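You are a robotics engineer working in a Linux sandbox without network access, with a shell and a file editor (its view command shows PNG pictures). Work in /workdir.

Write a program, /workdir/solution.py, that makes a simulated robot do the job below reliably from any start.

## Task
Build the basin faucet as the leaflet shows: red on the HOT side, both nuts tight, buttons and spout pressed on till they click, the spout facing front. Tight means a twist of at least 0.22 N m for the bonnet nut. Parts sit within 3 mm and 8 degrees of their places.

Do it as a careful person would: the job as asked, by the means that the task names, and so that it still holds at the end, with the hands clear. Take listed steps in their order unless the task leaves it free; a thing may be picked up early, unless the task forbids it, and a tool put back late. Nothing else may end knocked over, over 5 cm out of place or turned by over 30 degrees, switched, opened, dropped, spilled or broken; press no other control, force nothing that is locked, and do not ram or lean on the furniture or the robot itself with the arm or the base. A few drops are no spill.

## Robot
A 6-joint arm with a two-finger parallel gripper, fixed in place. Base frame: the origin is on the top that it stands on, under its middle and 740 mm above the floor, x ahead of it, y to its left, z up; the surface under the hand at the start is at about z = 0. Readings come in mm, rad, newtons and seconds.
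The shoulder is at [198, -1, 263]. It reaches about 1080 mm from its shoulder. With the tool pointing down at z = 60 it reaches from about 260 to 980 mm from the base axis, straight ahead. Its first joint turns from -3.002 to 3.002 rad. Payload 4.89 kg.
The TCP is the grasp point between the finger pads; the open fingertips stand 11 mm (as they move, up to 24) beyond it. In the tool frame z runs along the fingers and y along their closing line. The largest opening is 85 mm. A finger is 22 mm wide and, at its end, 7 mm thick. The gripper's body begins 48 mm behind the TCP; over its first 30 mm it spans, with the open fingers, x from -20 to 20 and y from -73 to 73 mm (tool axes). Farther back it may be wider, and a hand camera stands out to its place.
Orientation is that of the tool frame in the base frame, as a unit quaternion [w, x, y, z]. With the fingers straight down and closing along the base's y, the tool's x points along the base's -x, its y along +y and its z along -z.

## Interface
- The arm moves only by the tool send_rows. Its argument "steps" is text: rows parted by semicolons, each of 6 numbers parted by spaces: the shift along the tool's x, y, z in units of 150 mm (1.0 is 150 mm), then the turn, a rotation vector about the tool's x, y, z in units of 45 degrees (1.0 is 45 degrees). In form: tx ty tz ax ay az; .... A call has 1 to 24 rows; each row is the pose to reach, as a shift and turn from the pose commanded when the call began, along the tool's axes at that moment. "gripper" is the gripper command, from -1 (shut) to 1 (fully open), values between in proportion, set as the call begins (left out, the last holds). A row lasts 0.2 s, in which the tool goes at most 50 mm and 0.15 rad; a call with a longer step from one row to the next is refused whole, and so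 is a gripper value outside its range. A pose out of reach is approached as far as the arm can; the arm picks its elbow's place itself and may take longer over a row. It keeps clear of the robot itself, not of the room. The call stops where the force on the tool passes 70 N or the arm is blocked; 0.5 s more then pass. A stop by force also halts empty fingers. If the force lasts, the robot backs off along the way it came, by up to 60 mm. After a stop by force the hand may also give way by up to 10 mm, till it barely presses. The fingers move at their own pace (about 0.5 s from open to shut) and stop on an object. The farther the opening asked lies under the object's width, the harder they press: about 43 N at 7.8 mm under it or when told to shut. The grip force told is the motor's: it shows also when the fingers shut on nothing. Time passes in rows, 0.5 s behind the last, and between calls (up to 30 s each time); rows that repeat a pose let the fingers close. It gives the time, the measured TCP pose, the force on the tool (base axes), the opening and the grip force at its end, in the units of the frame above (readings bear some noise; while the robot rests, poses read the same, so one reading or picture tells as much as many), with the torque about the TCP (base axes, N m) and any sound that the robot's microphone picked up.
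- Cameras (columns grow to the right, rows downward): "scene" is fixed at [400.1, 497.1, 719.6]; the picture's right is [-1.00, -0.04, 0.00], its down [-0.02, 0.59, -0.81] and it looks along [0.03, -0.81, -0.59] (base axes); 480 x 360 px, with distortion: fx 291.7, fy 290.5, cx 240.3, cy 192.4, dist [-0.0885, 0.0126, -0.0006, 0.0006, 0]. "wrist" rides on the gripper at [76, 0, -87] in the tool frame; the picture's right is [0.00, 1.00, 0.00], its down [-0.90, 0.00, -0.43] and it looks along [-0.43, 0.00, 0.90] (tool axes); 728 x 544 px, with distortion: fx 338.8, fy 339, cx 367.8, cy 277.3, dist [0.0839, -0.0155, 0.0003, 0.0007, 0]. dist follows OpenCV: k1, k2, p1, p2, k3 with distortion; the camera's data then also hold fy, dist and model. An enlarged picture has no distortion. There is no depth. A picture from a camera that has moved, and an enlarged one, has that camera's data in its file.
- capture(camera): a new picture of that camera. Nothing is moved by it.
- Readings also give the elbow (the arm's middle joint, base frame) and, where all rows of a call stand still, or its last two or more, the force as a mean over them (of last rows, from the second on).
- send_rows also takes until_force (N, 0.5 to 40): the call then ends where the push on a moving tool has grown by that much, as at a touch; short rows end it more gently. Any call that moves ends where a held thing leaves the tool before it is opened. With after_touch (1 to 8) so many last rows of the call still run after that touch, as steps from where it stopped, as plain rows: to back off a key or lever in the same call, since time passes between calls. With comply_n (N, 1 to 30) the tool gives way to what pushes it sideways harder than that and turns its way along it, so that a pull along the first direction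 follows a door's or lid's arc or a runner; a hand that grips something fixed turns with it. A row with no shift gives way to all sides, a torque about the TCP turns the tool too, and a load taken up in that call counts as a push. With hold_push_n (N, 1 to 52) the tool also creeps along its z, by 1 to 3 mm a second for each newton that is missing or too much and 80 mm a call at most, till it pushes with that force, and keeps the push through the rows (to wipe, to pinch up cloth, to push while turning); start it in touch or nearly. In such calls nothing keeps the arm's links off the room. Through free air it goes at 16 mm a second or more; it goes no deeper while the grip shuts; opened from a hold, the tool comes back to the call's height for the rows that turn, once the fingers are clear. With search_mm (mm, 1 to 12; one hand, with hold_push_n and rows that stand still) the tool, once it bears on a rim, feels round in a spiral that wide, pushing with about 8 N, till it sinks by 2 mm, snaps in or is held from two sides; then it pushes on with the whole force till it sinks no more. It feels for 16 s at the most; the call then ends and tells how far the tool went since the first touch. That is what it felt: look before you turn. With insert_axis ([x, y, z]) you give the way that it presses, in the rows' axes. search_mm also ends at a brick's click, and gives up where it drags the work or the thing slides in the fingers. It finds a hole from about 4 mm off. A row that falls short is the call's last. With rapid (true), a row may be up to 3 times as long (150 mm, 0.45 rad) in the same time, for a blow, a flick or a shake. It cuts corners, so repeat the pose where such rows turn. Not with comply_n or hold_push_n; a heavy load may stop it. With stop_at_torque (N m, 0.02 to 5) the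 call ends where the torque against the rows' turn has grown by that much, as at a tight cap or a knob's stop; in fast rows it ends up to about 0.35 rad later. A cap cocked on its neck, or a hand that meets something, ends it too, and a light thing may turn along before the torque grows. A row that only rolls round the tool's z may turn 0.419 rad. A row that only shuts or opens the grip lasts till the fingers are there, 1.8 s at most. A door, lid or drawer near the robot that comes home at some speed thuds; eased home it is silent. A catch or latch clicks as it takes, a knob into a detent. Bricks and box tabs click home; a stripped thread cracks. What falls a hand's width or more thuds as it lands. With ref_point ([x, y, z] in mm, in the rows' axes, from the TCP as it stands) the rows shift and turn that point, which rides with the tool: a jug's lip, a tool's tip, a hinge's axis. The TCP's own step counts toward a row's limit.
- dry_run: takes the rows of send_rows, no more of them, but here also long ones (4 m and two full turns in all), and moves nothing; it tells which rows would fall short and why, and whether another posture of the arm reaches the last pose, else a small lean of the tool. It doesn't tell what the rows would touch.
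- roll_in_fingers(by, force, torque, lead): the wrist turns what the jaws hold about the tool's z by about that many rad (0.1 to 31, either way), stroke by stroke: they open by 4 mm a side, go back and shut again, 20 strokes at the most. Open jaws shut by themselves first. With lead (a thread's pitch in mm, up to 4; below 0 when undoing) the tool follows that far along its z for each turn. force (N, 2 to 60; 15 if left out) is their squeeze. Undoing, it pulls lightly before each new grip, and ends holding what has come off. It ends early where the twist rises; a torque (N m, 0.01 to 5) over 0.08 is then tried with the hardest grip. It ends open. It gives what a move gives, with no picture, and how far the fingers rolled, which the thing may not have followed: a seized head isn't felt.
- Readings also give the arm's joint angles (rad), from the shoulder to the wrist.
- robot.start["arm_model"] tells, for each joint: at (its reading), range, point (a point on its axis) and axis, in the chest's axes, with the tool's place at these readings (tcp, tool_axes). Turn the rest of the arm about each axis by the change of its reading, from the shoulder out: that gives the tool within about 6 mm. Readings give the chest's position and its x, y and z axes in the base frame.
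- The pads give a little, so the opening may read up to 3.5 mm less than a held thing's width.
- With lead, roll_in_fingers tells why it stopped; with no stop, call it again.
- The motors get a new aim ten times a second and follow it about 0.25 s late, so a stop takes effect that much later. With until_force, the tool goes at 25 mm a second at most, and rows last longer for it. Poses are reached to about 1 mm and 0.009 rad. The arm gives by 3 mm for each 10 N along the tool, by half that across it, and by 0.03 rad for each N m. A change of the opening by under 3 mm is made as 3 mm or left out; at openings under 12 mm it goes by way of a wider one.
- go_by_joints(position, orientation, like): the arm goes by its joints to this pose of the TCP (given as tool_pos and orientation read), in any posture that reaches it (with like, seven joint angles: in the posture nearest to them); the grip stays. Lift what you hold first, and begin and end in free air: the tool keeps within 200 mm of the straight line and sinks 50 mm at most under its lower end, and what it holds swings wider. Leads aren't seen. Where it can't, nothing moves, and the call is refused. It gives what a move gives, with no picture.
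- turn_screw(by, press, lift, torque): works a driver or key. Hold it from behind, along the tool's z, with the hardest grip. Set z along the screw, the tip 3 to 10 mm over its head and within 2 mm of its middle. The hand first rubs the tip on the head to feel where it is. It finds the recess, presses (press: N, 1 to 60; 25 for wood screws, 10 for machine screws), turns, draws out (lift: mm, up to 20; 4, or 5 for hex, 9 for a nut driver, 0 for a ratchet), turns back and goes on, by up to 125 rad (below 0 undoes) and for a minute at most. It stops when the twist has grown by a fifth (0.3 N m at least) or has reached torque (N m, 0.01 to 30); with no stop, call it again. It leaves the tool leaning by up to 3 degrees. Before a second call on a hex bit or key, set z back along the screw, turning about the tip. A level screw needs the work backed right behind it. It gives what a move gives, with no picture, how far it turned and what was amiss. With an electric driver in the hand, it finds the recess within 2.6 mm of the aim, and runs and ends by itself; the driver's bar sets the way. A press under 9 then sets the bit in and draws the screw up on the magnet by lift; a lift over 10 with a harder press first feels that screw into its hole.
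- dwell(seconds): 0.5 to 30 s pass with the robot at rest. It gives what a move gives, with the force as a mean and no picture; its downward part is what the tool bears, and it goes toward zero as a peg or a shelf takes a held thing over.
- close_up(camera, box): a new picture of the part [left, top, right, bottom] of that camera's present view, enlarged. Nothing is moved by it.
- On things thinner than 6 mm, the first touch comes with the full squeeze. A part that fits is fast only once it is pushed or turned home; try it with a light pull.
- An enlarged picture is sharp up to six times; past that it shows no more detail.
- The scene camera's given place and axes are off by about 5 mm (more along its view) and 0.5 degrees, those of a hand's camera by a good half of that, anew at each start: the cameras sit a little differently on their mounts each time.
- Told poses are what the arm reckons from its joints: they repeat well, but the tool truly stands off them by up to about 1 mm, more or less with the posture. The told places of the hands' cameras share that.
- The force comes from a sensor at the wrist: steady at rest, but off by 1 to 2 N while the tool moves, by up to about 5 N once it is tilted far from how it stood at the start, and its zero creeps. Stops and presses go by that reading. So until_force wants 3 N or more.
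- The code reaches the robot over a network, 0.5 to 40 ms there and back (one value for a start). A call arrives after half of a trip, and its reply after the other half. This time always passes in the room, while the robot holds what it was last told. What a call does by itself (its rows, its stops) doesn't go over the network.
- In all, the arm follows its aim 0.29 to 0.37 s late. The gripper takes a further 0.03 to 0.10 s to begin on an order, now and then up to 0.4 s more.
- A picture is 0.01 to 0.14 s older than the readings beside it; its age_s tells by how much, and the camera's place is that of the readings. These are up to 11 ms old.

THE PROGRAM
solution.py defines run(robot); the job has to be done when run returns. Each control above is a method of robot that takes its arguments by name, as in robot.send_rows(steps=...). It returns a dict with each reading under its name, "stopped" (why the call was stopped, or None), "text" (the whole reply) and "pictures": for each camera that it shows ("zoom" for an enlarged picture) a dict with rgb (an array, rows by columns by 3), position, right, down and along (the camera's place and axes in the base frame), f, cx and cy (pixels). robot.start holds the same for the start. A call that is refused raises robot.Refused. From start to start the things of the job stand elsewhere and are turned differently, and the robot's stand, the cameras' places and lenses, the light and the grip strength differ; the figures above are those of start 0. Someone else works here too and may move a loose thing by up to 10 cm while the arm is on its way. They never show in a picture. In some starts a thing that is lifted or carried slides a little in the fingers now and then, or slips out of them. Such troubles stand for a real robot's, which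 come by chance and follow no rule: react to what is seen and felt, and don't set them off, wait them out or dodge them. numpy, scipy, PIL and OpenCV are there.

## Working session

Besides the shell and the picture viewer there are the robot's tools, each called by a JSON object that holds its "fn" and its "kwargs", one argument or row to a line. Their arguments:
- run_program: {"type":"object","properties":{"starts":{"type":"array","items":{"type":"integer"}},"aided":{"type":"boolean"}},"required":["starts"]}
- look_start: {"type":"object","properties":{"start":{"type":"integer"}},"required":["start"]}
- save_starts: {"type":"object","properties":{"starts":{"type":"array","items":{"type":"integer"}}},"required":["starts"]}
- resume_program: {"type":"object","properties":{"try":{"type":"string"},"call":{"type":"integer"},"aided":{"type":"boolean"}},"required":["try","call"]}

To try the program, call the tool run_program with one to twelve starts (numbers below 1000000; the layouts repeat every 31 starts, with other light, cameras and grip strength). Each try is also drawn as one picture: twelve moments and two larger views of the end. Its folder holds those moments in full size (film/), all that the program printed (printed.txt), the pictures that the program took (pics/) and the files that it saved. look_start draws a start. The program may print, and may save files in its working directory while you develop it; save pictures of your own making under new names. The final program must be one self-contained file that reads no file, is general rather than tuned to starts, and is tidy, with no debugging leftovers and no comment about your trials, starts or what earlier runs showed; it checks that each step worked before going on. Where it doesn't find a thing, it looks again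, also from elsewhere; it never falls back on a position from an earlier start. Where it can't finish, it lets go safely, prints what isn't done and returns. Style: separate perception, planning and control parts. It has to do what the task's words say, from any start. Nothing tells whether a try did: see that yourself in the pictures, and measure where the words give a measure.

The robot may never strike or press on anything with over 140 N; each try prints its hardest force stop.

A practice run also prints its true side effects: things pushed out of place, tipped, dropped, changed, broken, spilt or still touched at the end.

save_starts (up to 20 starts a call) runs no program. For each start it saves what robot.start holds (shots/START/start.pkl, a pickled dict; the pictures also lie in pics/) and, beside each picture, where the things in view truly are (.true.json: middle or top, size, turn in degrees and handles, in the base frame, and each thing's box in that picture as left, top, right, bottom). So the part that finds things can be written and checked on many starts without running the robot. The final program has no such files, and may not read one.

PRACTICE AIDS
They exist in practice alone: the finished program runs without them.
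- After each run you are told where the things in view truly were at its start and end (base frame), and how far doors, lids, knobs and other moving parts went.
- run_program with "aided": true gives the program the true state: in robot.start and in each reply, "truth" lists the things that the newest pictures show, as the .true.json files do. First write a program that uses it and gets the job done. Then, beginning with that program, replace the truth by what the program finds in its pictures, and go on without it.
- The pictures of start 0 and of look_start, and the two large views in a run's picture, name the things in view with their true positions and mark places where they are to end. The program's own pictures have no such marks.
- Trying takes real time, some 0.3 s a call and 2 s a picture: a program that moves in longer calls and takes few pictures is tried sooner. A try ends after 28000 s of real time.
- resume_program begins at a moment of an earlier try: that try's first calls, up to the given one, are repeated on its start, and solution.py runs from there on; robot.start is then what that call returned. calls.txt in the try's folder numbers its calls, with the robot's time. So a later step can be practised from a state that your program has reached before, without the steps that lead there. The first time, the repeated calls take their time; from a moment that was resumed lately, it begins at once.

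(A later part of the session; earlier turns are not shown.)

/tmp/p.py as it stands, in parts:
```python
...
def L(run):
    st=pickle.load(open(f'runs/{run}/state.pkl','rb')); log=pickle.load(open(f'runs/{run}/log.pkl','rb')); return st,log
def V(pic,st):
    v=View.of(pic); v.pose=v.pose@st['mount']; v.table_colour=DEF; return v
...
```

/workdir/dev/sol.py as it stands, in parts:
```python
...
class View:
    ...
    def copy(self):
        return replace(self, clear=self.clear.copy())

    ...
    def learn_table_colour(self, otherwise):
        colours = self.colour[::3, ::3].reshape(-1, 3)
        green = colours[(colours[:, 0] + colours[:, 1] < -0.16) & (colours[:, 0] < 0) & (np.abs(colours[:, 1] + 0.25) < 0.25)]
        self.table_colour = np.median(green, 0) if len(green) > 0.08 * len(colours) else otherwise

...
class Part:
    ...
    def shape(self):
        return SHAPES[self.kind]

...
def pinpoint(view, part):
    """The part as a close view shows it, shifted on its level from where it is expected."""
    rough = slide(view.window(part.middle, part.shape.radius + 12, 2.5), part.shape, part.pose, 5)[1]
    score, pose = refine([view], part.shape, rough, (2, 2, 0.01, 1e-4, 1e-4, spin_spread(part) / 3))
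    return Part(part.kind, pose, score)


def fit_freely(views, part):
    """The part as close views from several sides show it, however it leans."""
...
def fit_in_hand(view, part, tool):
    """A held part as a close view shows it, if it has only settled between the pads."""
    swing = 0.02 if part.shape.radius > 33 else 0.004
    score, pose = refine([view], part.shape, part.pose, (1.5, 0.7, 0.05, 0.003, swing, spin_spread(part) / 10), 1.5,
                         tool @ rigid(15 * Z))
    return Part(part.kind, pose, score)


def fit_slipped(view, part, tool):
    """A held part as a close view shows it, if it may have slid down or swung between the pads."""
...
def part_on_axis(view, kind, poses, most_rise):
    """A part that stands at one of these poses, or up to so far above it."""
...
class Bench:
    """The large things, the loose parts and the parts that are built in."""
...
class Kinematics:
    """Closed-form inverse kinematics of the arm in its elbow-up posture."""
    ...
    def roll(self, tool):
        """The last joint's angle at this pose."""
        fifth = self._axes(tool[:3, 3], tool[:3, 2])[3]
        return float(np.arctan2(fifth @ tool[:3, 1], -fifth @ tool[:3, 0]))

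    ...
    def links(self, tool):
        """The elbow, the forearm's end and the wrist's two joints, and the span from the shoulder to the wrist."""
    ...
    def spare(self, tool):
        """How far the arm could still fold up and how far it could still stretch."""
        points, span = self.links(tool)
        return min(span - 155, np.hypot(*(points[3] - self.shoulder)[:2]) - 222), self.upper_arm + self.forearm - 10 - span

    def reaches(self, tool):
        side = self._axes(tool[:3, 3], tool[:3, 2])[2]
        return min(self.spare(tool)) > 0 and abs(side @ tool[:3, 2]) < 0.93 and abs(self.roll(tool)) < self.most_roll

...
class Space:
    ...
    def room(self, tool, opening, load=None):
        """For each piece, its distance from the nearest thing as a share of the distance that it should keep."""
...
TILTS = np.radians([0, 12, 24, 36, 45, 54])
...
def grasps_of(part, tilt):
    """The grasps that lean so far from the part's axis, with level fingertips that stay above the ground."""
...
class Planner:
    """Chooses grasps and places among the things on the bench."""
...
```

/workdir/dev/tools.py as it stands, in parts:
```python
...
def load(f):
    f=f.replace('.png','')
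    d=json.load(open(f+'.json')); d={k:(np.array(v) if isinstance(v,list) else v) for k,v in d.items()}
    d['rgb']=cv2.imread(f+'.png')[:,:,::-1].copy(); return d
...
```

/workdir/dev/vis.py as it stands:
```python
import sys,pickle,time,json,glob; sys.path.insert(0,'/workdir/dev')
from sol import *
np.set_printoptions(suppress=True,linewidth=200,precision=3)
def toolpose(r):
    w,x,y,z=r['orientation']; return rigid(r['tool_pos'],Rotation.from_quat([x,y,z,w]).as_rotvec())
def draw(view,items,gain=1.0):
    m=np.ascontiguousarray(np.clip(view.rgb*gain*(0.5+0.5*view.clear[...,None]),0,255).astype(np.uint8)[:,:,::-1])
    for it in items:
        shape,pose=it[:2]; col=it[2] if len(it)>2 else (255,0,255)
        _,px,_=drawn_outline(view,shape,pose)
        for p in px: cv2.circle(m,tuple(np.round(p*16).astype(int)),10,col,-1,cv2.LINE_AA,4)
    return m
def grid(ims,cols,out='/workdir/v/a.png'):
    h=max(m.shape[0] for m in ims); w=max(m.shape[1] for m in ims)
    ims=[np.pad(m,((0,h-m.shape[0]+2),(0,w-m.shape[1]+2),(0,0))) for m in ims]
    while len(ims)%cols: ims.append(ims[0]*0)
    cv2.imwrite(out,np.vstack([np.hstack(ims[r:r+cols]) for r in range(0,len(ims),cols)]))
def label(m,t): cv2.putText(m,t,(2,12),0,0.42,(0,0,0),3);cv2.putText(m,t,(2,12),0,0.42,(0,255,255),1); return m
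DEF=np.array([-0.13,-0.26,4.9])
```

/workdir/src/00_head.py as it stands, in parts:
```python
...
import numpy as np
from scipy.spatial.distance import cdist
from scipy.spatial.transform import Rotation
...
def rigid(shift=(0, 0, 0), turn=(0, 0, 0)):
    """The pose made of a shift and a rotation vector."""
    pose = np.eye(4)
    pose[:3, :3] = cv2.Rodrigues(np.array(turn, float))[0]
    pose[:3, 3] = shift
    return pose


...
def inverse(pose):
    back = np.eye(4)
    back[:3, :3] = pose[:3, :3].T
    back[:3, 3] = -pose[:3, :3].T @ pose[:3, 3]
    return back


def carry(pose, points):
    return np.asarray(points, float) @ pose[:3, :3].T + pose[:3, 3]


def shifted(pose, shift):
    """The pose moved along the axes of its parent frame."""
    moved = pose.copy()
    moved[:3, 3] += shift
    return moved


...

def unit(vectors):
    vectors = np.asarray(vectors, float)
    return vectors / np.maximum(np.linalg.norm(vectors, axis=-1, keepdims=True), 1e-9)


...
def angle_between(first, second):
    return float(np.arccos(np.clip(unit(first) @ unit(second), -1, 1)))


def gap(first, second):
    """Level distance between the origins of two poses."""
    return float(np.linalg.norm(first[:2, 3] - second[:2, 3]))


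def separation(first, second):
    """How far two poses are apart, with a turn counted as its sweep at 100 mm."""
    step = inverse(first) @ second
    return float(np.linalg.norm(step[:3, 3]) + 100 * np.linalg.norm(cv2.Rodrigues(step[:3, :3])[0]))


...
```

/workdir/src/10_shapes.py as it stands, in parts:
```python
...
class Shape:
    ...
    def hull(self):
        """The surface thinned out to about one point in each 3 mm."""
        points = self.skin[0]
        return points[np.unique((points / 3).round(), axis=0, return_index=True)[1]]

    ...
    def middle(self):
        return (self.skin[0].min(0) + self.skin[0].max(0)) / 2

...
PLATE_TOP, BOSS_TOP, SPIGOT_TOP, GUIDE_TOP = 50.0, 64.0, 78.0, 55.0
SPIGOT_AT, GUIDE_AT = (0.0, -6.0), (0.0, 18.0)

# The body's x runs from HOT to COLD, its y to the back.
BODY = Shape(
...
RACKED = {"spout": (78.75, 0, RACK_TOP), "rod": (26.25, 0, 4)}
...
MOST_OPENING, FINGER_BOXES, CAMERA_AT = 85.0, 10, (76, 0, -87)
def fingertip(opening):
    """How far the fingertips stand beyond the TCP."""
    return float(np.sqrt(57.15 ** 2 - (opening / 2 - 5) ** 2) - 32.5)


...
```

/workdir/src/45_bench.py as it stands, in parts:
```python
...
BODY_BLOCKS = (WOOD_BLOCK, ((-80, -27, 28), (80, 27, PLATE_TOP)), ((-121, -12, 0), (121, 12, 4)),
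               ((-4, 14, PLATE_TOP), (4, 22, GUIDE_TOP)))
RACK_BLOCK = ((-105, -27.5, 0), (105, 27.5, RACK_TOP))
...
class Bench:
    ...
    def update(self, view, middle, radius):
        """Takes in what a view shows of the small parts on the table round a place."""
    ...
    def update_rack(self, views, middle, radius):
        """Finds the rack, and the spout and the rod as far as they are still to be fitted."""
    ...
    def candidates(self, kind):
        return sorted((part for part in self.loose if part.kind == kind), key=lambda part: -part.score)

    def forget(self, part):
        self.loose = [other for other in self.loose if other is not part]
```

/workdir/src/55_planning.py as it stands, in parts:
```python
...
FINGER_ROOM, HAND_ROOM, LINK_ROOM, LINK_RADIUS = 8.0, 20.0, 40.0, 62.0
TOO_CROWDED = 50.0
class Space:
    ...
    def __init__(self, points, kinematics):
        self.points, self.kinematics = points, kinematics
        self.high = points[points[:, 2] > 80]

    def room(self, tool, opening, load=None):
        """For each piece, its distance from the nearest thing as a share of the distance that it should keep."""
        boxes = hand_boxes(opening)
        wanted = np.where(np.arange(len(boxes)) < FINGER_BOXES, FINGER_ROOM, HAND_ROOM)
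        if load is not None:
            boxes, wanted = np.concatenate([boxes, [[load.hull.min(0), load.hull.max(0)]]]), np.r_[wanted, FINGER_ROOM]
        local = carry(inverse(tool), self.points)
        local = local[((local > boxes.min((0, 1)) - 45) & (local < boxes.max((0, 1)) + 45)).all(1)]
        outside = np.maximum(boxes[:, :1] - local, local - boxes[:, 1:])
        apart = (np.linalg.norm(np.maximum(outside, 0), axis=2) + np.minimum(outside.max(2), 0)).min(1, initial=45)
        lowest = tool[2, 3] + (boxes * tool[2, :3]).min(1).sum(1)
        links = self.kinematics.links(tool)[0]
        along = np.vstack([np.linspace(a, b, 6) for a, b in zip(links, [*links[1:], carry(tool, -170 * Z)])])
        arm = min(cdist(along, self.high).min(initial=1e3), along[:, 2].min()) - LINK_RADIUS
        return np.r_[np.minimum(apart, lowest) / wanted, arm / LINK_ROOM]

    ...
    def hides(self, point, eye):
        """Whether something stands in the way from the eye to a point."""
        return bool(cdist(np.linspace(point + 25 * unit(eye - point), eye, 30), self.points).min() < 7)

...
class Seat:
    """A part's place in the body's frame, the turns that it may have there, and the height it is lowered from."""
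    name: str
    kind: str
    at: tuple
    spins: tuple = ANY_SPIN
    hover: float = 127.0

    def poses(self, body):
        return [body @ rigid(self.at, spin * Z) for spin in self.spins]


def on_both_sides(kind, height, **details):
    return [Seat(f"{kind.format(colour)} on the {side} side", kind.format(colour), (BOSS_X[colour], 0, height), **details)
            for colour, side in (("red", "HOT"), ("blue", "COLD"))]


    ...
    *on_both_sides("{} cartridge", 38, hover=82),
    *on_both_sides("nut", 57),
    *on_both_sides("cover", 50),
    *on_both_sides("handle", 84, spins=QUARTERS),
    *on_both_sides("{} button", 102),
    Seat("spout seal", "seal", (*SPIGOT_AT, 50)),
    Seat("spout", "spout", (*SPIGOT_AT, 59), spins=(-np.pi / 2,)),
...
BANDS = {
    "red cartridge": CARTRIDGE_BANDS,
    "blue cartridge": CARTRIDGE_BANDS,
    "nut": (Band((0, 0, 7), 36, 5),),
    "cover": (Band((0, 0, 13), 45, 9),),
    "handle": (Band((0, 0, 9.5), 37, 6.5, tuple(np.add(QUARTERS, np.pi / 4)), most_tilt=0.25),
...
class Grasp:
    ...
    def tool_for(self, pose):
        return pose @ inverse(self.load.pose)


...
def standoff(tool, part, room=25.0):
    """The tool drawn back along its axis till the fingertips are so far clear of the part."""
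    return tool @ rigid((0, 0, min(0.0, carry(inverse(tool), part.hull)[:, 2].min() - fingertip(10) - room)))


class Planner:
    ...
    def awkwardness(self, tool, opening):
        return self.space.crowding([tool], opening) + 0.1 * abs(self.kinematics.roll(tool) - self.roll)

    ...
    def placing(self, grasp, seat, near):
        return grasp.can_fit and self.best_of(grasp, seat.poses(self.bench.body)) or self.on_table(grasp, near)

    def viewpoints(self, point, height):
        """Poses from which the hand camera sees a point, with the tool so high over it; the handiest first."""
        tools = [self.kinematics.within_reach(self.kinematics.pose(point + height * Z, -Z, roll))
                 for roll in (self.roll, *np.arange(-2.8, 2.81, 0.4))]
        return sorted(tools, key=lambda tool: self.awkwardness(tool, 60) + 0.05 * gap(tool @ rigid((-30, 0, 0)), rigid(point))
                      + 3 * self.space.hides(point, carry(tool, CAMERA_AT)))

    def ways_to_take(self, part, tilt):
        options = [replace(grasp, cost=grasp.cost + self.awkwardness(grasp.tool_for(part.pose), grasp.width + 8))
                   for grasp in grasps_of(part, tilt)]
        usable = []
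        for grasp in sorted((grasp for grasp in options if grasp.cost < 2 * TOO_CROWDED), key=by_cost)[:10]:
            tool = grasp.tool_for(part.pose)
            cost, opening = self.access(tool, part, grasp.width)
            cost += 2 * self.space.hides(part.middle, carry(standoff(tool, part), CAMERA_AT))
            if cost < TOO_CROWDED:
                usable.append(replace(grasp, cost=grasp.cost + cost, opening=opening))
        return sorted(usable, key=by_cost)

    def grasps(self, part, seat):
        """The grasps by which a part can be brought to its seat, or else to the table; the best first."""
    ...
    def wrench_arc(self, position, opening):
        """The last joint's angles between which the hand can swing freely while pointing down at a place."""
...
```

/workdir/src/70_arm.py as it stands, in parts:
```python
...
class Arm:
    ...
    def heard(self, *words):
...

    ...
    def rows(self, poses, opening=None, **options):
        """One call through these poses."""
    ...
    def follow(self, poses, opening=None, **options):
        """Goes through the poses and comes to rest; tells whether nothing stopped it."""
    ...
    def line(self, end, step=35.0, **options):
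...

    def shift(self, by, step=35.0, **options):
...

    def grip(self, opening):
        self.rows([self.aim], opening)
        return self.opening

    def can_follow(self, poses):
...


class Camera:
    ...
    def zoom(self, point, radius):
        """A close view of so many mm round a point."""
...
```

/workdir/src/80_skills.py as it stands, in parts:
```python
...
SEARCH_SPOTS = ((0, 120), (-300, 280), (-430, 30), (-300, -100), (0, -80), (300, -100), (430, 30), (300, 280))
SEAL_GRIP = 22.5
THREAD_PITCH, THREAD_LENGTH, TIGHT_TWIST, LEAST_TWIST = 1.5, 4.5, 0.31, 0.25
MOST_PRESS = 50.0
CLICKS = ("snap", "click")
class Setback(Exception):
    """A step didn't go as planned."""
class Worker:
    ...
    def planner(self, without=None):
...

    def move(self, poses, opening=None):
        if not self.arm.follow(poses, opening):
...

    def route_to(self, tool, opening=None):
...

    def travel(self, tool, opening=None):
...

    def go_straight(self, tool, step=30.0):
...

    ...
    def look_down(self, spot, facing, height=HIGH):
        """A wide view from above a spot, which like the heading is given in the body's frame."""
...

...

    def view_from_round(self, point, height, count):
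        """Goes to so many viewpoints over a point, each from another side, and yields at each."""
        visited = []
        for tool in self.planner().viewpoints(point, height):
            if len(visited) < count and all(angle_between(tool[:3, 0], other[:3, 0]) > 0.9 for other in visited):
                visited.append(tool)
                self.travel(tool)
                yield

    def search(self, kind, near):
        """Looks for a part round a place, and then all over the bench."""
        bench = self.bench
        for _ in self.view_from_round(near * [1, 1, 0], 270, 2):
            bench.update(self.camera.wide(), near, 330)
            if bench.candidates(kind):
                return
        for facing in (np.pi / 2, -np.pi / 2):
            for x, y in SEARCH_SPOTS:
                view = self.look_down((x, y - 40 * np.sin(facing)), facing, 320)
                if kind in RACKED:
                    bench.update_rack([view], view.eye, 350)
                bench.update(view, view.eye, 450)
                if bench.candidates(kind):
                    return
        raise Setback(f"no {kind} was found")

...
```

```bash
cd /workdir && python3 - <<'E'
p='/workdir/src/55_planning.py'; s=open(p).read()
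a=s.index('    def viewpoints('); b=s.index('    def ways_to_take(')
s=s[:a]+'''    def viewpoints(self, point, height):
        """Poses from which the hand camera sees a point from different sides, with the tool so high over it."""
        wanted = [self.kinematics.pose(point + height * Z, -Z, roll) for roll in (self.roll, *np.arange(-2.8, 2.81, 0.4))]
        options = []
        for tool in map(self.kinematics.within_reach, wanted):
            eye = carry(tool, CAMERA_AT)
            aslant = angle_between(point - eye, carry(tool, 70 * Z) - eye)
            options.append((self.awkwardness(tool, 60) + 3 * self.space.hides(point, eye) + 5 * max(0, aslant - 0.4), tool))
        chosen = []
        for cost, tool in sorted(options, key=lambda option: option[0]):
            if not chosen or cost < TOO_CROWDED and all(angle_between(tool[:3, 0], other[:3, 0]) > 0.9 for other in chosen):
                chosen.append(tool)
        return chosen

    def upright_at(self, position, opening):
        """The handiest pose that points straight down at a place."""
        tools = [self.kinematics.pose(position, -Z, roll) for roll in (self.roll, *np.arange(-2.8, 2.81, 0.2))]
        return min(tools, key=lambda tool: self.awkwardness(tool, opening))

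'''+s[b:]
s=s.replace('''    """A part's place in the body's frame, the turns that it may have there, and the height it is lowered from."""''',
'''    """A part's place in the body's frame, the turns that it may have there, the height that it is lowered from, and
    how far above its place the fingers let go of it."""''')
s=s.replace('''    hover: float = 127.0

    def poses(self, body):
        return [body @ rigid(self.at, spin * Z) for spin in self.spins]
''','''    hover: float = 127.0
    rest: float = 0.0

    def poses(self, body, rise=0.0):
        return [body @ rigid(self.at + rise * Z, spin * Z) for spin in self.spins]
''')
s=s.replace('*on_both_sides("nut", 57),','*on_both_sides("nut", 57, rest=THREAD_LENGTH),')
s=s.replace('*on_both_sides("{} button", 102),','*on_both_sides("{} button", 102, rest=1.5),')
s=s.replace('Seat("spout seal", "seal", (*SPIGOT_AT, 50)),','Seat("spout seal", "seal", (*SPIGOT_AT, 50), rest=5),')
s=s.replace('seat.poses(self.bench.body))','seat.poses(self.bench.body, seat.rest))')
s=s.replace('''        self.points, self.kinematics = points, kinematics
        self.high = points[points[:, 2] > 80]
''','''        self.points, self.kinematics = points, kinematics
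        self.high, self.nearby = KDTree(points[points[:, 2] > 80]), {}

    def points_near(self, point):
        cell = tuple((point / 40).round() * 40)
        if cell not in self.nearby:
            self.nearby[cell] = self.points[np.linalg.norm(self.points - cell, axis=1) < 230]
        return self.nearby[cell]
''')
s=s.replace('''        local = carry(inverse(tool), self.points)
        local = local[((local > boxes.min((0, 1)) - 45) & (local < boxes.max((0, 1)) + 45)).all(1)]
        outside = np.maximum(boxes[:, :1] - local, local - boxes[:, 1:])
        apart = (np.linalg.norm(np.maximum(outside, 0), axis=2) + np.minimum(outside.max(2), 0)).min(1, initial=45)
''','''        x, y, z = carry(inverse(tool), self.points_near(carry(tool, -30 * Z))).T.copy()
        apart = []
        for (low, high), far in zip(boxes, 1.5 * wanted):
            near = np.flatnonzero((z > low[2] - far) & (z < high[2] + far) & (y > low[1] - far) & (y < high[1] + far))
            outside = np.array([np.maximum(a - along[near], along[near] - b) for along, a, b in zip((x, y, z), low, high)])
            apart.append((np.linalg.norm(np.maximum(outside, 0), axis=0) + np.minimum(outside.max(0), 0)).min(initial=far)
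                         if len(near) else far)
''')
s=s.replace('''        along = np.vstack([np.linspace(a, b, 6) for a, b in zip(links, [*links[1:], carry(tool, -170 * Z)])])
        arm = min(cdist(along, self.high).min(initial=1e3), along[:, 2].min()) - LINK_RADIUS
''','''        along = np.linspace(links, [*links[1:], carry(tool, -170 * Z)], 6).reshape(-1, 3)
        arm = min(self.high.query(along, distance_upper_bound=130)[0].min(), along[:, 2].min()) - LINK_RADIUS
''')
open(p,'w').write(s)
p='/workdir/src/00_head.py'; s=open(p).read()
s=s.replace('from scipy.spatial.distance','from scipy.spatial import KDTree\nfrom scipy.spatial.distance')
s=s.replace('''def unit(vectors):''','''def cross(a, b):
    return np.array([a[1] * b[2] - a[2] * b[1], a[2] * b[0] - a[0] * b[2], a[0] * b[1] - a[1] * b[0]])


def unit(vectors):''') if False else s
open(p,'w').write(s)
p='/workdir/src/10_shapes.py'; s=open(p).read()
s=s.replace('SPIGOT_AT, GUIDE_AT = (0.0, -6.0), (0.0, 18.0)\n','SPIGOT_AT, GUIDE_AT = (0.0, -6.0), (0.0, 18.0)\nTHREAD_PITCH, THREAD_LENGTH = 1.5, 4.5\n')
open(p,'w').write(s)
p='/workdir/src/45_bench.py'; s=open(p).read()
s=s.replace('((-4, 14, PLATE_TOP), (4, 22, GUIDE_TOP))','((-5, 13, PLATE_TOP), (5, 23, GUIDE_TOP))')
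open(p,'w').write(s)
p='/workdir/src/70_arm.py'; s=open(p).read()
s=s.replace('''    def grip(self, opening):''','''    def roll(self, by, step=0.35, **options):
        angles = np.linspace(0, by, 1 + max(1, int(np.ceil(abs(by) / step))))[1:]
        return self.follow([self.aim @ rigid(turn=angle * Z) for angle in angles], **options)

    def grip(self, opening):''')
open(p,'w').write(s)
p='/workdir/src/80_skills.py'; s=open(p).read()
s=s.replace('THREAD_PITCH, THREAD_LENGTH, TIGHT_TWIST, LEAST_TWIST = 1.5, 4.5, 0.31, 0.25','TIGHT_TWIST, LEAST_TWIST = 0.31, 0.25  # N m')
open(p,'w').write(s[:s.index('    def view_from_round(')])
E
cat >> src/80_skills.py <<'E'
    def search(self, kind, near):
        """Looks for a part round a place, and then all over the bench."""
        bench = self.bench
        for tool in self.planner().viewpoints(near * [1, 1, 0], 270)[:2]:
            self.travel(tool, MOST_OPENING)
            bench.update(self.camera.wide(), near, 330)
            if bench.candidates(kind):
                return
        for facing, (x, y) in product((np.pi / 2, -np.pi / 2), SEARCH_SPOTS):
            view = self.look_down((x, y - 40 * np.sin(facing)), facing, 320)
            if kind in RACKED:
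                bench.update_rack([view], view.eye, 350)
            bench.update(view, view.eye, 450)
            if bench.candidates(kind):
                return
        raise Setback(f"no {kind} was found")

    def close_view(self, part):
        return self.camera.zoom(part.middle, part.shape.radius + 12)

    def sight(self, expected):
        """Goes over a loose part and measures it; None if it isn't there."""
        bench, kind = self.bench, expected.kind
        height = expected.hull[:, 2].max() + (75 if kind in RACKED else 125) - expected.middle[2]
        first, *others = self.planner().viewpoints(expected.middle, height)[:3]
        self.travel(first, 60)
        wide = self.camera.wide()
        if kind in RACKED:
            bench.update_rack([wide], expected.middle, 300)
        bench.update(wide, expected.middle, 220)
        part = min(bench.candidates(kind), key=lambda other: gap(other.pose, expected.pose), default=None)
        if part is None or gap(part.pose, expected.pose) > 50:
            return None
        views = [self.close_view(part)]
        seen = pinpoint(views[0], part)
        if kind in RACKED or part.lean > 0.1 or seen.score < 0.7:
            for tool in others:
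                self.travel(tool)
                views.append(self.close_view(part))
            seen = fit_freely(views, part)
        if seen.score < 0.25:
            bench.forget(part)
            return None
        part.pose = seen.pose
        return part

    def find(self, kind):
        near = self.arm.pose[:3, 3]
        for _ in range(6):
            if not self.bench.candidates(kind):
                self.search(kind, near)
            expected = self.bench.candidates(kind)[0]
            part, near = self.sight(expected), expected.middle
            if part is not None:
                return part
        raise Setback(f"no {kind} was seen clearly")

    def inspect(self, seat, most_rise=8):
        """The part that stands on a seat or somewhat above it, if there is one."""
        pose = seat.poses(self.bench.body)[0]
        part = Part(seat.kind, pose)
        view = self.camera.zoom(part.middle + most_rise / 2 * Z, part.shape.radius + most_rise / 2 + 8)
        part = part_on_axis(view, seat.kind, [pose], most_rise)
        return part if part.score > 0.15 else None

    # ----- Taking and carrying -----------------------------------------------------------------------------------

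    def take(self, seat):
        """Finds a part for this seat and lifts it."""
        arm, part = self.arm, self.find(seat.kind)
        for grasp in self.planner(part).grasps(part, seat):
            tool = grasp.tool_for(part.pose)
            way = self.route_to(standoff(tool, part), grasp.opening)
            if arm.can_follow([*way, tool]):
                break
        else:
            part.score /= 2
            raise Setback(f"there is no room to take the {part.kind}")
        self.move(way, grasp.opening)
        seen = pinpoint(self.close_view(part), part)
        if seen.score < 0.25 or gap(seen.pose, part.pose) > 4:
            raise Setback(f"the {part.kind} is no longer where it was")
        tool = grasp.tool_for(seen.pose)
        outer = standoff(tool, seen)
        self.go_straight(outer)
        if not arm.line(tool, 5, until_force=6) and separation(arm.pose, tool) > 2.5:
            self.go_straight(outer)
            raise Setback(f"the fingers met something on their way to the {part.kind}")
        width = arm.grip(SEAL_GRIP if part.kind == "seal" else 0)
        if abs(width + 0.5 - grasp.width) > 3.5:
            arm.grip(grasp.opening)
            self.go_straight(outer)
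            raise Setback(f"the fingers closed to {width:.0f} mm and missed the {part.kind}")
        self.bench.forget(part)
        self.grasp = replace(grasp, load=Part(part.kind, inverse(arm.pose) @ seen.pose))
        self.measure_load(settling=True)
        self.go_straight(shifted(arm.aim, 32 * (seen.pose[:3, 2] if seen.lean < 0.2 else Z)), 12)

    def held(self):
        return Part(self.grasp.load.kind, self.arm.pose @ self.grasp.load.pose)

    def measure_load(self, settling=False):
        """Looks at the held part and notes how it sits in the hand; returns how far that has changed."""
        expected, tool, before = self.held(), self.arm.pose, self.grasp.load
        view = self.close_view(expected)
        seen = fit_in_hand(view, expected, tool)
        moved = np.linalg.norm(seen.middle - expected.middle)
        if seen.score < 0.45 or not settling and (moved > 0.7 or seen.score < 0.8 * before.score):
            seen = max(seen, fit_slipped(view, expected, tool), key=lambda part: part.score)
        if seen.score < 0.2:
            raise Setback(f"the {seen.kind} doesn't sit in the hand as it should")
        self.grasp.load = Part(seen.kind, inverse(tool) @ seen.pose, seen.score)
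        return separation(before.pose, self.grasp.load.pose)

    def bring(self, seat):
        """Carries the held part to over its seat, or over a free spot if it has to be taken anew."""
        near = self.held().middle
        for _ in range(3):
            placing = self.planner().placing(self.grasp, seat, near)
            if placing is None:
                raise Setback(f"there is no room to set the {seat.kind} down")
            hover = shifted(placing.pose, (seat.hover - placing.pose[2, 3] if placing.on_seat else 20) * Z)
            self.travel(self.grasp.tool_for(hover))
            if self.measure_load() < 8:
                break
        self.go_straight(self.grasp.tool_for(hover))
        rest = np.round(hover[:3, 3] - self.held().pose[:3, 3]) * [1, 1, 0]
        if rest.any():
            self.go_straight(shifted(self.arm.aim, rest))
        return placing

    # ----- Fitting -----------------------------------------------------------------------------------------------

    def height_over(self, pose):
        return self.held().pose[2, 3] - pose[2, 3]

    def lower(self, pose, push, beyond=3.5):
        """Lowers the held part to a pose and a little beyond, or till it bears with this force."""
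        self.arm.shift(-(self.height_over(pose) + beyond) * Z, 4, until_force=push)

    def insert(self, seat, pose):
        """Lowers the held part onto its seat, feeling for the way in where it catches."""
        arm, slack, beyond = self.arm, 5 if seat.kind == "spout" else 2.5, 0 if seat.kind == "seal" else 3.5
        self.lower(pose, 5, beyond)
        for reach in (2, 3, 4):
            if self.height_over(pose) < slack or arm.heard(*CLICKS):
                return
            if seat.kind != "seal":
                arm.rows([arm.aim] * 3, hold_push_n=12, search_mm=reach, insert_axis=[float(v) for v in -arm.aim[2, :3]])
            self.lower(pose, 12, beyond)
        if self.height_over(pose) > slack:
            raise Setback(f"the {seat.kind} stuck {self.height_over(pose):.0f} mm above its seat")

    def press(self, travel):
        """Pushes down, harder each time, till something clicks."""
        deepest = self.arm.aim[2, 3] - travel
        for push in (12, 20, 30, 40):
            if not self.arm.heard(*CLICKS):
                self.arm.shift((deepest - 0.4 * push - self.arm.aim[2, 3]) * Z, 2.5, until_force=push)
        if not self.arm.heard(*CLICKS):
            self.arm.rows([self.arm.aim] * 15, hold_push_n=MOST_PRESS)

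    def release(self, opening):
        part, self.grasp = self.held(), None
        self.arm.grip(opening)
        self.go_straight(standoff(self.arm.aim, part))
        return part

    def press_button(self, button):
        """Presses a button home with the tips of the shut fingers."""
        top = carry(button.pose, (button.shape.hull[:, 2].max() + fingertip(0) + 5) * Z)
        tool = self.planner(button).upright_at(top, 0)
        self.travel(shifted(tool, 15 * Z), 0)
        self.go_straight(tool)
        self.press(10)
        self.go_straight(shifted(tool, 25 * Z))

    def tighten(self, nut):
        """Runs a nut down its thread stroke by stroke and pulls it tight."""
        arm, (band,) = self.arm, BANDS["nut"]
        position, opening = carry(nut.pose, (band.spot[2] - band.depth + fingertip(band.width)) * Z), band.width + 11
        first, last = self.planner(nut).wrench_arc(position, opening)
        tool, turned, twist = self.kinematics.pose(position, -Z, first), 0.0, 0.0
        self.travel(shifted(tool, 45 * Z), opening)
        arm.line(tool, 5, until_force=6)
        while twist < LEAST_TWIST and turned < 45:
            sunk = min(THREAD_LENGTH, THREAD_PITCH * turned / (2 * np.pi))
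            arm.roll(first - self.kinematics.roll(arm.aim))
            self.go_straight(shifted(tool, -sunk * Z))
            arm.grip(band.width - 3)
            if not arm.roll(last - first, stop_at_torque=0.12):
                twist = self.pull_tight(last + 0.15)
            turned += self.kinematics.roll(arm.aim) - first
            arm.grip(opening)
        self.go_straight(shifted(arm.aim, 60 * Z))
        if twist < LEAST_TWIST:
            raise Setback("the nut didn't come tight")

    def pull_tight(self, last_roll):
        """Turns the gripped nut slowly and returns the greatest twist that it took."""
        arm, twists = self.arm, [0.0]
        arm.grip(0)
        while max(twists) < TIGHT_TWIST and self.kinematics.roll(arm.aim) < last_roll:
            arm.roll(0.04)
            twists.append(arm.moment[2])
            if len(twists) > 6 and twists[-1] < twists[-6] + 0.02:
                break
        arm.roll(-0.02)
        return max(twists)

    def build_in(self, seat):
        """Does one step of the leaflet and checks it."""
        self.arm.sounds.clear()
        for _ in range(4):
            if self.grasp is None:
                self.take(seat)
            placing = self.bring(seat)
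            if placing.on_seat:
                break
            self.lower(placing.pose, 4)
            self.bench.loose.append(self.release(placing.opening))
        else:
            raise Setback(f"the {seat.kind} couldn't be taken in a way to fit it")
        self.insert(seat, placing.pose)
        if seat.kind == "spout":
            self.press(22)
        self.release(placing.opening)
        part = self.inspect(seat)
        if part is None:
            raise Setback(f"the {seat.kind} isn't on its seat")
        if seat.kind == "nut":
            self.tighten(part)
            part = self.inspect(seat)
        elif "button" in seat.kind and not self.arm.heard(*CLICKS):
            self.press_button(part)
            part = self.inspect(seat)
        self.bench.fitted.append(Part(seat.kind, seat.poses(self.bench.body)[0]))

    def recover(self):
        """Gets the hand clear after a setback."""
        arm = self.arm
        if self.grasp is not None and abs(arm.opening - self.grasp.width) > 4:
            self.grasp = None
        arm.shift(40 * Z, 10)


E
dev/mk.sh dev/dbg.py; python3 -m cProfile -s tottime dev/plan_test.py 015_start26 | head -45 | cut -c1-200
```

```text
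015_start26 large 8.702377796173096
17.95174527168274 [('blue button', 0.83, 0), ('handle', 0.8, 0), ('nut', 0.77, 0), ('handle', 0.77, 0), ('red button', 0.72, 0), ('cover', 0.7, 0), ('seal', 0.69, 0), ('nut', 0.57, 0), ('cover', 0.56,
red cartridge on the HOT side    1.2s 0.3s cost 0.3 tilt 0 open 35 w 17 place 0.3 True 35 rows 15 top 137
blue cartridge on the COLD side NONE 0.09141325950622559
nut on the HOT side              1.2s 0.3s cost 1.4 tilt 0 open 54 w 36 place 0.3 True 54 rows 12 top 157
nut on the COLD side             1.2s 0.3s cost 1.4 tilt 0 open 54 w 36 place 0.3 True 54 rows 15 top 157
cover on the HOT side            1.3s 0.4s cost 1.5 tilt 0 open 63 w 45 place 1.3 True 63 rows 16 top 153
cover on the COLD side           1.4s 0.3s cost 1.5 tilt 0 open 63 w 45 place 1.3 True 63 rows 10 top 153
handle on the HOT side           0.7s 0.2s cost 1.0 tilt 0 open 55 w 37 place 0.3 True 55 rows 15 top 153
handle on the COLD side          0.7s 0.2s cost 1.0 tilt 0 open 55 w 37 place 0.3 True 55 rows 14 top 153
red button on the HOT side       1.2s 0.3s cost 1.4 tilt 0 open 36 w 18 place 0.3 True 36 rows 22 top 156
blue button on the COLD side     1.2s 0.3s cost 1.4 tilt 0 open 36 w 18 place 0.3 True 36 rows 11 top 156
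spout seal                       1.5s 0.4s cost 2.3 tilt 0 open 43 w 25 place 1.0 True 43 rows 12 top 158
spout                            0.2s 0.1s cost 0.3 tilt 0 open 34 w 16 place 0.3 True 34 rows 29 top 245
lift rod                         0.8s 0.2s cost 3.0 tilt 0 open 31 w 13 place 2.9 True 31 rows 14 top 247
         17695297 function calls (17627062 primitive calls) in 34.805 seconds

   Ordered by: internal time

   ncalls  tottime  percall  cumtime  percall filename:lineno(function)
    14713    4.711    0.000   11.494    0.001 sol.py:1224(room)
   426070    4.004    0.000    4.004    0.000 {method 'reduce' of 'numpy.ufunc' objects}
      394    1.831    0.005    5.080    0.013 sol.py:194(contains)
    79155    1.727    0.000    1.746    0.000 sol.py:43(carry)
   134321    1.089    0.000    3.950    0.000 _linalg.py:2623(norm)
    75911    1.083    0.000    3.586    0.000 numeric.py:1556(cross)
     4564    1.036    0.000    1.153    0.000 sol.py:130(contains)
    14713    0.964    0.000    1.263    0.000 _kdtree.py:363(query)
   456139    0.886    0.000    1.392    0.000 numeric.py:1420(normalize_axis_tuple)
     2886    0.777    0.000    2.977    0.001 sol.py:144(outline)
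     2490    0.658    0.000    8.199    0.003 sol.py:263(hides)
   227755    0.600    0.000    2.275    0.000 numeric.py:1482(moveaxis)
    15092    0.535    0.000    0.682    0.000 sol.py:409(project)
    26660    0.476    0.000    2.689    0.000 sol.py:1144(links)
    52528    0.455    0.000    3.793    0.000 sol.py:1127(_axes)
    35867    0.434    0.000    0.682    0.000 function_base.py:26(linspace)
    14129    0.430    0.000    1.839    0.000 sol.py:543(patches)
   622955    0.402    0.000    0.402    0.000 {built-in method numpy.array}
    84123    0.377    0.000    0.425    0.000 _methods.py:98(_clip)
   207903    0.354    0.000    0.354    0.000 {method 'nonzero' of 'numpy.ndarray' objects}
    14129    0.293    0.000    0.332    0.000 _arraypad_impl.py:85(_pad_simple)
    74722    0.290    0.000    0.864    0.000 sol.py:64(unit)
   207104    0.276    0.000    1.066    0.000 numeric.py:680(flatnonzero)
    48645    0.263    0.000    0.359    0.000 sol.py:151(<genexpr>)
      408    0.231    0.001    0.231    0.001 sol.py:77(wrap)
```

```bash
cd /workdir && wc src/*; cat > dev/t3.py <<'E'
import sys; sys.path.insert(0,'/workdir/dev')
from p import *
st,log=L('015_start26'); body=st['body']; kin=Kinematics(st['start0']); b=Bench(body); views=[]
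for t,r,p in log:
    if t!='survey': continue
    v=V(p,st); v.learn_table_colour(DEF); T=toolpose(r); views.append(v)
b.update_rack(views,body[:3,3],560); b.update(views[1],views[1].eye,520)
part=b.candidates('blue cartridge')[0]; print(inverse(body)@part.pose, inverse(b.rack)@part.pose)
print([t for t in st['truth'] if t['tilt']>20],part.middle)
pl=Planner(b,kin,T,part)
for tilt in TILTS:
    for g in grasps_of(part,tilt):
        tool=g.tool_for(part.pose); print(round(np.degrees(tilt)),g.width,tool[:3,2],kin.reaches(tool),kin.spare(tool),pl.space.room(tool,g.width+5).round(1))
E
python3 dev/t3.py
```

```text
  104   366  3006 src/00_head.py
  275  1679 13968 src/10_shapes.py
  148   889  7853 src/20_view.py
  170  1059  8899 src/25_fit.py
  133   800  6871 src/30_overhead.py
  185  1063  8685 src/40_parts.py
   89   516  4319 src/45_bench.py
   98   636  5288 src/50_kinematics.py
  299  1831 15233 src/55_planning.py
  127   585  5902 src/70_arm.py
  341  1575 15906 src/80_skills.py
   23    43   725 src/90_run.py
 1992 11042 96655 total
[[  -0.138   -0.166   -0.976 -149.225]
 [   0.022   -0.986    0.164    0.037]
 [  -0.99     0.001    0.14     8.823]
 [   0.       0.       0.       1.   ]] [[ -0.139  -0.088  -0.986 134.658]
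 [  0.012  -0.996   0.087 -43.304]
 [ -0.99    0.      0.139   8.656]
 [  0.      0.      0.      1.   ]]
[{'name': 'valve cartridge', 'centre': [736.0, -267.0, 14.0], 'size': [25.0, 25.0, 74.0], 'yaw': 75.0, 'tilt': 82, 'foot_top_z': [-9.0, 36.0]}] [ 734.012 -266.471   13.785]
36 17 [-0.709  0.122 -0.695] False (np.float64(674.0813049017922), np.float64(-21.996587860204272)) [ 0.2 -0.3  1.2 -0.2  1.5  0.2  1.5 -1.1  1.5 -0.4 -0.9 -0.5  0.9  0.9  0.2]
36 17 [-0.709  0.122 -0.695] False (np.float64(669.2419391616896), np.float64(-17.157222120101665)) [ 0.7 -0.3  1.5 -0.1  1.5  0.2  1.5 -1.2  1.5 -0.8 -0.7 -0.5  1.1  1.1  0.1]
36 17 [-0.709  0.122 -0.695] False (np.float64(674.0813049017924), np.float64(-21.996587860204386)) [-0.3  0.2 -0.2  1.2  0.2  1.5 -1.1  1.5 -0.4  1.5 -0.9 -0.5  0.8 -0.3  0.2]
36 17 [-0.709  0.122 -0.695] False (np.float64(669.2419391616899), np.float64(-17.157222120101892)) [-0.3  0.7 -0.1  1.5  0.2  1.5 -1.2  1.5 -0.8  1.5 -0.7 -0.5  0.9 -0.2  0.1]
36 8 [-0.709  0.122 -0.695] False (np.float64(695.8293564423235), np.float64(-43.74463940073554)) [ 0.4 -0.4  1.4 -0.3  1.5  0.7  1.5  0.2  1.5 -1.4 -0.7  0.1  1.   0.6  0.7]
36 8 [-0.709  0.122 -0.695] False (np.float64(691.6849595107223), np.float64(-39.60024246913429)) [ 0.9 -0.4  1.5 -0.3  1.5  1.2  1.5  0.4  1.5 -1.1 -0.9  0.1  1.2  0.7  0.6]
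36 8 [-0.709  0.122 -0.695] False (np.float64(703.132525245947), np.float64(-51.04780820435906)) [ 0.2 -0.4  1.2 -0.2  1.5  0.5  1.5 -0.5  1.5 -1.4 -0.4  0.4  0.9  0.6  0.7]
36 8 [-0.709  0.122 -0.695] False (np.float64(695.8293564423236), np.float64(-43.74463940073565)) [-0.4  0.4 -0.3  1.4  0.7  1.5  0.2  1.5 -1.4  1.5 -0.7  0.1  0.6 -0.3  0.7]
36 8 [-0.709  0.122 -0.695] False (np.float64(703.1325252459471), np.float64(-51.04780820435917)) [-0.4  0.2 -0.2  1.2  0.5  1.5 -0.5  1.5 -1.4  1.5 -0.4  0.4  0.6 -0.3  0.7]
36 8 [-0.709  0.122 -0.695] False (np.float64(691.6849595107224), np.float64(-39.6002424691344)) [-0.4  0.9 -0.3  1.5  1.2  1.5  0.4  1.5 -1.1  1.5 -0.9  0.1  0.6 -0.1  0.6]
36 18 [-0.709  0.122 -0.695] False (np.float64(654.5692316809469), np.float64(-2.484514639358963)) [ 0.2 -0.2  1.2 -0.1  1.5  0.2  1.5 -1.1  1.5 -1.6 -0.5 -0.5  0.8  1.  -0.2]
36 18 [-0.709  0.122 -0.695] True (np.float64(647.1164779767546), np.float64(4.968239064833369)) [ 0.4 -0.2  1.4  0.3  1.5  0.5  1.5 -1.1  1.5 -1.5 -0.8 -0.5  0.8  1.  -0.3]
36 18 [-0.709  0.122 -0.695] False (np.float64(654.5692316809472), np.float64(-2.4845146393591904)) [-0.2  0.2 -0.1  1.2  0.2  1.5 -1.1  1.5 -1.6  1.5 -0.5 -0.5  1.  -0.4 -0.2]
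36 18 [-0.709  0.122 -0.695] True (np.float64(647.1164779767547), np.float64(4.968239064833256)) [-0.2  0.4  0.3  1.4  0.5  1.5 -1.1  1.5 -1.5  1.5 -0.8 -0.5  1.  -0.3 -0.3]
45 17 [-0.593  0.102 -0.799] True (np.float64(633.0762179143231), np.float64(19.008499127264827)) [ 0.2 -0.3  1.2 -0.2  1.5  0.2  1.5 -1.2  1.5 -1.1 -0.5 -0.5  1.   1.   0. ]
45 17 [-0.593  0.102 -0.799] True (np.float64(628.2927869527085), np.float64(23.79193008887944)) [ 0.7 -0.3  1.5 -0.1  1.5  0.2  1.5 -1.2  1.5 -1.3 -0.3 -0.5  0.9  1.   0. ]
45 17 [-0.593  0.102 -0.799] True (np.float64(640.5926809201429), np.float64(11.49203612144504)) [ 0.2 -0.2  1.2 -0.2  1.5  0.2  1.5 -1.   1.5 -0.5 -0.7 -0.5  1.2  1.   0.2]
45 17 [-0.593  0.102 -0.799] True (np.float64(633.0762179143231), np.float64(19.008499127264827)) [-0.3  0.2 -0.2  1.2  0.2  1.5 -1.2  1.5 -1.1  1.5 -0.5 -0.5  1.   0.5  0. ]
45 17 [-0.593  0.102 -0.799] True (np.float64(640.592680920143), np.float64(11.492036121444926)) [-0.2  0.2 -0.2  1.2  0.2  1.5 -1.   1.5 -0.5  1.5 -0.7 -0.5  1.   0.5  0.2]
45 17 [-0.593  0.102 -0.799] True (np.float64(628.2927869527088), np.float64(23.791930088879212)) [-0.3  0.7 -0.1  1.5  0.2  1.5 -1.2  1.5 -1.3  1.5 -0.3 -0.5  1.   0.7  0. ]
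45 8 [-0.593  0.102 -0.799] False (np.float64(655.6749864564898), np.float64(-3.5902694149018544)) [ 0.4 -0.4  1.4 -0.3  1.5  1.1  1.5  0.1  1.5 -1.1 -1.  -0.1  1.5  1.   0.4]
45 8 [-0.593  0.102 -0.799] True (np.float64(650.970999990245), np.float64(1.1137170513429737)) [ 0.9 -0.4  1.5 -0.3  1.5  1.   1.5 -0.1  1.5 -0.6 -1.  -0.1  1.5  1.1  0.4]
45 8 [-0.593  0.102 -0.799] False (np.float64(661.9119628588032), np.float64(-9.827245817215271)) [ 0.2 -0.4  1.2 -0.3  1.5  1.   1.5  0.   1.5 -1.4 -0.8  0.   1.5  0.8  0.5]
45 8 [-0.593  0.102 -0.799] False (np.float64(655.67498645649), np.float64(-3.5902694149020817)) [-0.4  0.4 -0.3  1.4  1.1  1.5  0.1  1.5 -1.1  1.5 -1.  -0.1  0.8  0.6  0.4]
45 8 [-0.593  0.102 -0.799] False (np.float64(661.9119628588033), np.float64(-9.827245817215385)) [-0.4  0.2 -0.3  1.2  1.   1.5  0.   1.5 -1.4  1.5 -0.8  0.   0.7  0.5  0.5]
45 8 [-0.593  0.102 -0.799] True (np.float64(650.970999990245), np.float64(1.1137170513429737)) [-0.4  0.9 -0.3  1.5  1.   1.5 -0.1  1.5 -0.6  1.5 -1.  -0.1  1.   0.8  0.4]
45 18 [-0.593  0.102 -0.799] True (np.float64(612.6804896962292), np.float64(39.40422734535878)) [ 0.3 -0.2  1.3 -0.   1.5  0.3  1.5 -1.1  1.5 -1.6 -0.9 -0.5  0.8  1.  -0.2]
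45 18 [-0.593  0.102 -0.799] True (np.float64(606.0282692170608), np.float64(46.05644782452714)) [ 0.4  0.1  1.4  0.7  1.5  0.8  1.5 -0.6  1.5 -1.6 -1.  -0.5  0.7  1.1 -0.2]
45 18 [-0.593  0.102 -0.799] True (np.float64(612.6804896962293), np.float64(39.40422734535866)) [-0.2  0.3 -0.   1.3  0.3  1.5 -1.1  1.5 -1.6  1.5 -0.9 -0.5  1.   0.5 -0.2]
45 18 [-0.593  0.102 -0.799] True (np.float64(606.0282692170609), np.float64(46.05644782452703)) [ 0.1  0.4  0.7  1.4  0.8  1.5 -0.6  1.5 -1.6  1.5 -1.  -0.5  1.   0.6 -0.2]
54 17 [-0.463  0.08  -0.883] True (np.float64(590.9833808420871), np.float64(61.101336199500906)) [ 0.3 -0.3  1.4 -0.1  1.5  0.2  1.5 -1.2  1.5 -1.6 -0.6 -0.5  0.8  1.   0.1]
54 17 [-0.463  0.08  -0.883] True (np.float64(585.7903362445468), np.float64(66.29438079704119)) [ 0.7 -0.3  1.5 -0.1  1.5  0.2  1.5 -1.1  1.5 -1.6 -0.8 -0.5  0.7  1.1  0.2]
54 17 [-0.463  0.08  -0.883] True (np.float64(597.3374797101552), np.float64(54.74723733143276)) [ 0.3 -0.2  1.3 -0.2  1.5  0.2  1.5 -1.2  1.5 -1.3 -0.3 -0.5  0.9  1.   0.1]
54 17 [-0.463  0.08  -0.883] True (np.float64(590.9833808420872), np.float64(61.10133619950079)) [-0.3  0.3 -0.1  1.4  0.2  1.5 -1.2  1.5 -1.6  1.5 -0.6 -0.5  1.   0.9  0.1]
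54 17 [-0.463  0.08  -0.883] True (np.float64(597.3374797101552), np.float64(54.74723733143276)) [-0.2  0.3 -0.2  1.3  0.2  1.5 -1.2  1.5 -1.3  1.5 -0.3 -0.5  1.   1.   0.1]
54 17 [-0.463  0.08  -0.883] True (np.float64(585.790336244547), np.float64(66.29438079704096)) [-0.3  0.7 -0.1  1.5  0.2  1.5 -1.1  1.5 -1.6  1.5 -0.8 -0.5  1.1  0.8  0.2]
54 8 [-0.463  0.08  -0.883] True (np.float64(613.892745755241), np.float64(38.191971286346984)) [ 0.5 -0.4  1.5 -0.3  1.5  1.   1.5 -0.3  1.5 -0.4 -0.8 -0.2  1.4  1.   0.3]
54 8 [-0.463  0.08  -0.883] True (np.float64(608.7036588977447), np.float64(43.381058143843234)) [ 0.9 -0.4  1.5 -0.4  1.5  1.   1.5 -0.5  1.5 -0.4 -0.8 -0.2  1.2  1.   0.3]
54 8 [-0.463  0.08  -0.883] True (np.float64(619.3579244315425), np.float64(32.726792610045436)) [ 0.2 -0.4  1.2 -0.3  1.5  1.1  1.5  0.1  1.5 -0.9 -1.  -0.1  1.5  1.   0.4]
54 8 [-0.463  0.08  -0.883] True (np.float64(613.892745755241), np.float64(38.191971286346984)) [-0.4  0.5 -0.3  1.5  1.   1.5 -0.3  1.5 -0.4  1.5 -0.8 -0.2  1.   1.5  0.3]
54 8 [-0.463  0.08  -0.883] True (np.float64(619.3579244315425), np.float64(32.726792610045436)) [-0.4  0.2 -0.3  1.2  1.1  1.5  0.1  1.5 -0.9  1.5 -1.  -0.1  1.   1.5  0.4]
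54 8 [-0.463  0.08  -0.883] True (np.float64(608.7036588977447), np.float64(43.381058143843234)) [-0.4  0.9 -0.4  1.5  1.   1.5 -0.5  1.5 -0.4  1.5 -0.8 -0.2  1.   1.4  0.3]
54 18 [-0.463  0.08  -0.883] True (np.float64(569.4749199728881), np.float64(82.60979706869989)) [ 0.3 -0.2  1.3  0.3  1.5  0.7  1.5 -0.5  1.5 -1.4 -1.  -0.4  0.6  1.4  0.1]
54 18 [-0.463  0.08  -0.883] True (np.float64(563.4037643577672), np.float64(88.6809526838208)) [ 0.4  0.4  1.4  1.   1.5  1.3  1.5  0.2  1.5 -1.1 -1.  -0.2  0.6  1.5  0. ]
54 18 [-0.463  0.08  -0.883] True (np.float64(576.2647112462304), np.float64(75.82000579535759)) [ 0.3 -0.2  1.3 -0.1  1.5  0.3  1.5 -1.   1.5 -1.6 -1.  -0.5  0.6  1.3  0.1]
54 18 [-0.463  0.08  -0.883] True (np.float64(569.4749199728883), np.float64(82.60979706869966)) [-0.2  0.3  0.3  1.3  0.7  1.5 -0.5  1.5 -1.4  1.5 -1.  -0.4  1.3  0.6  0.1]
54 18 [-0.463  0.08  -0.883] True (np.float64(576.2647112462305), np.float64(75.82000579535747)) [-0.2  0.3 -0.1  1.3  0.3  1.5 -1.   1.5 -1.6  1.5 -1.  -0.5  1.2  0.7  0.1]
54 18 [-0.463  0.08  -0.883] True (np.float64(563.4037643577673), np.float64(88.68095268382069)) [ 0.4  0.4  1.   1.4  1.3  1.5  0.2  1.5 -1.1  1.5 -1.  -0.2  1.4  0.6  0. ]
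```

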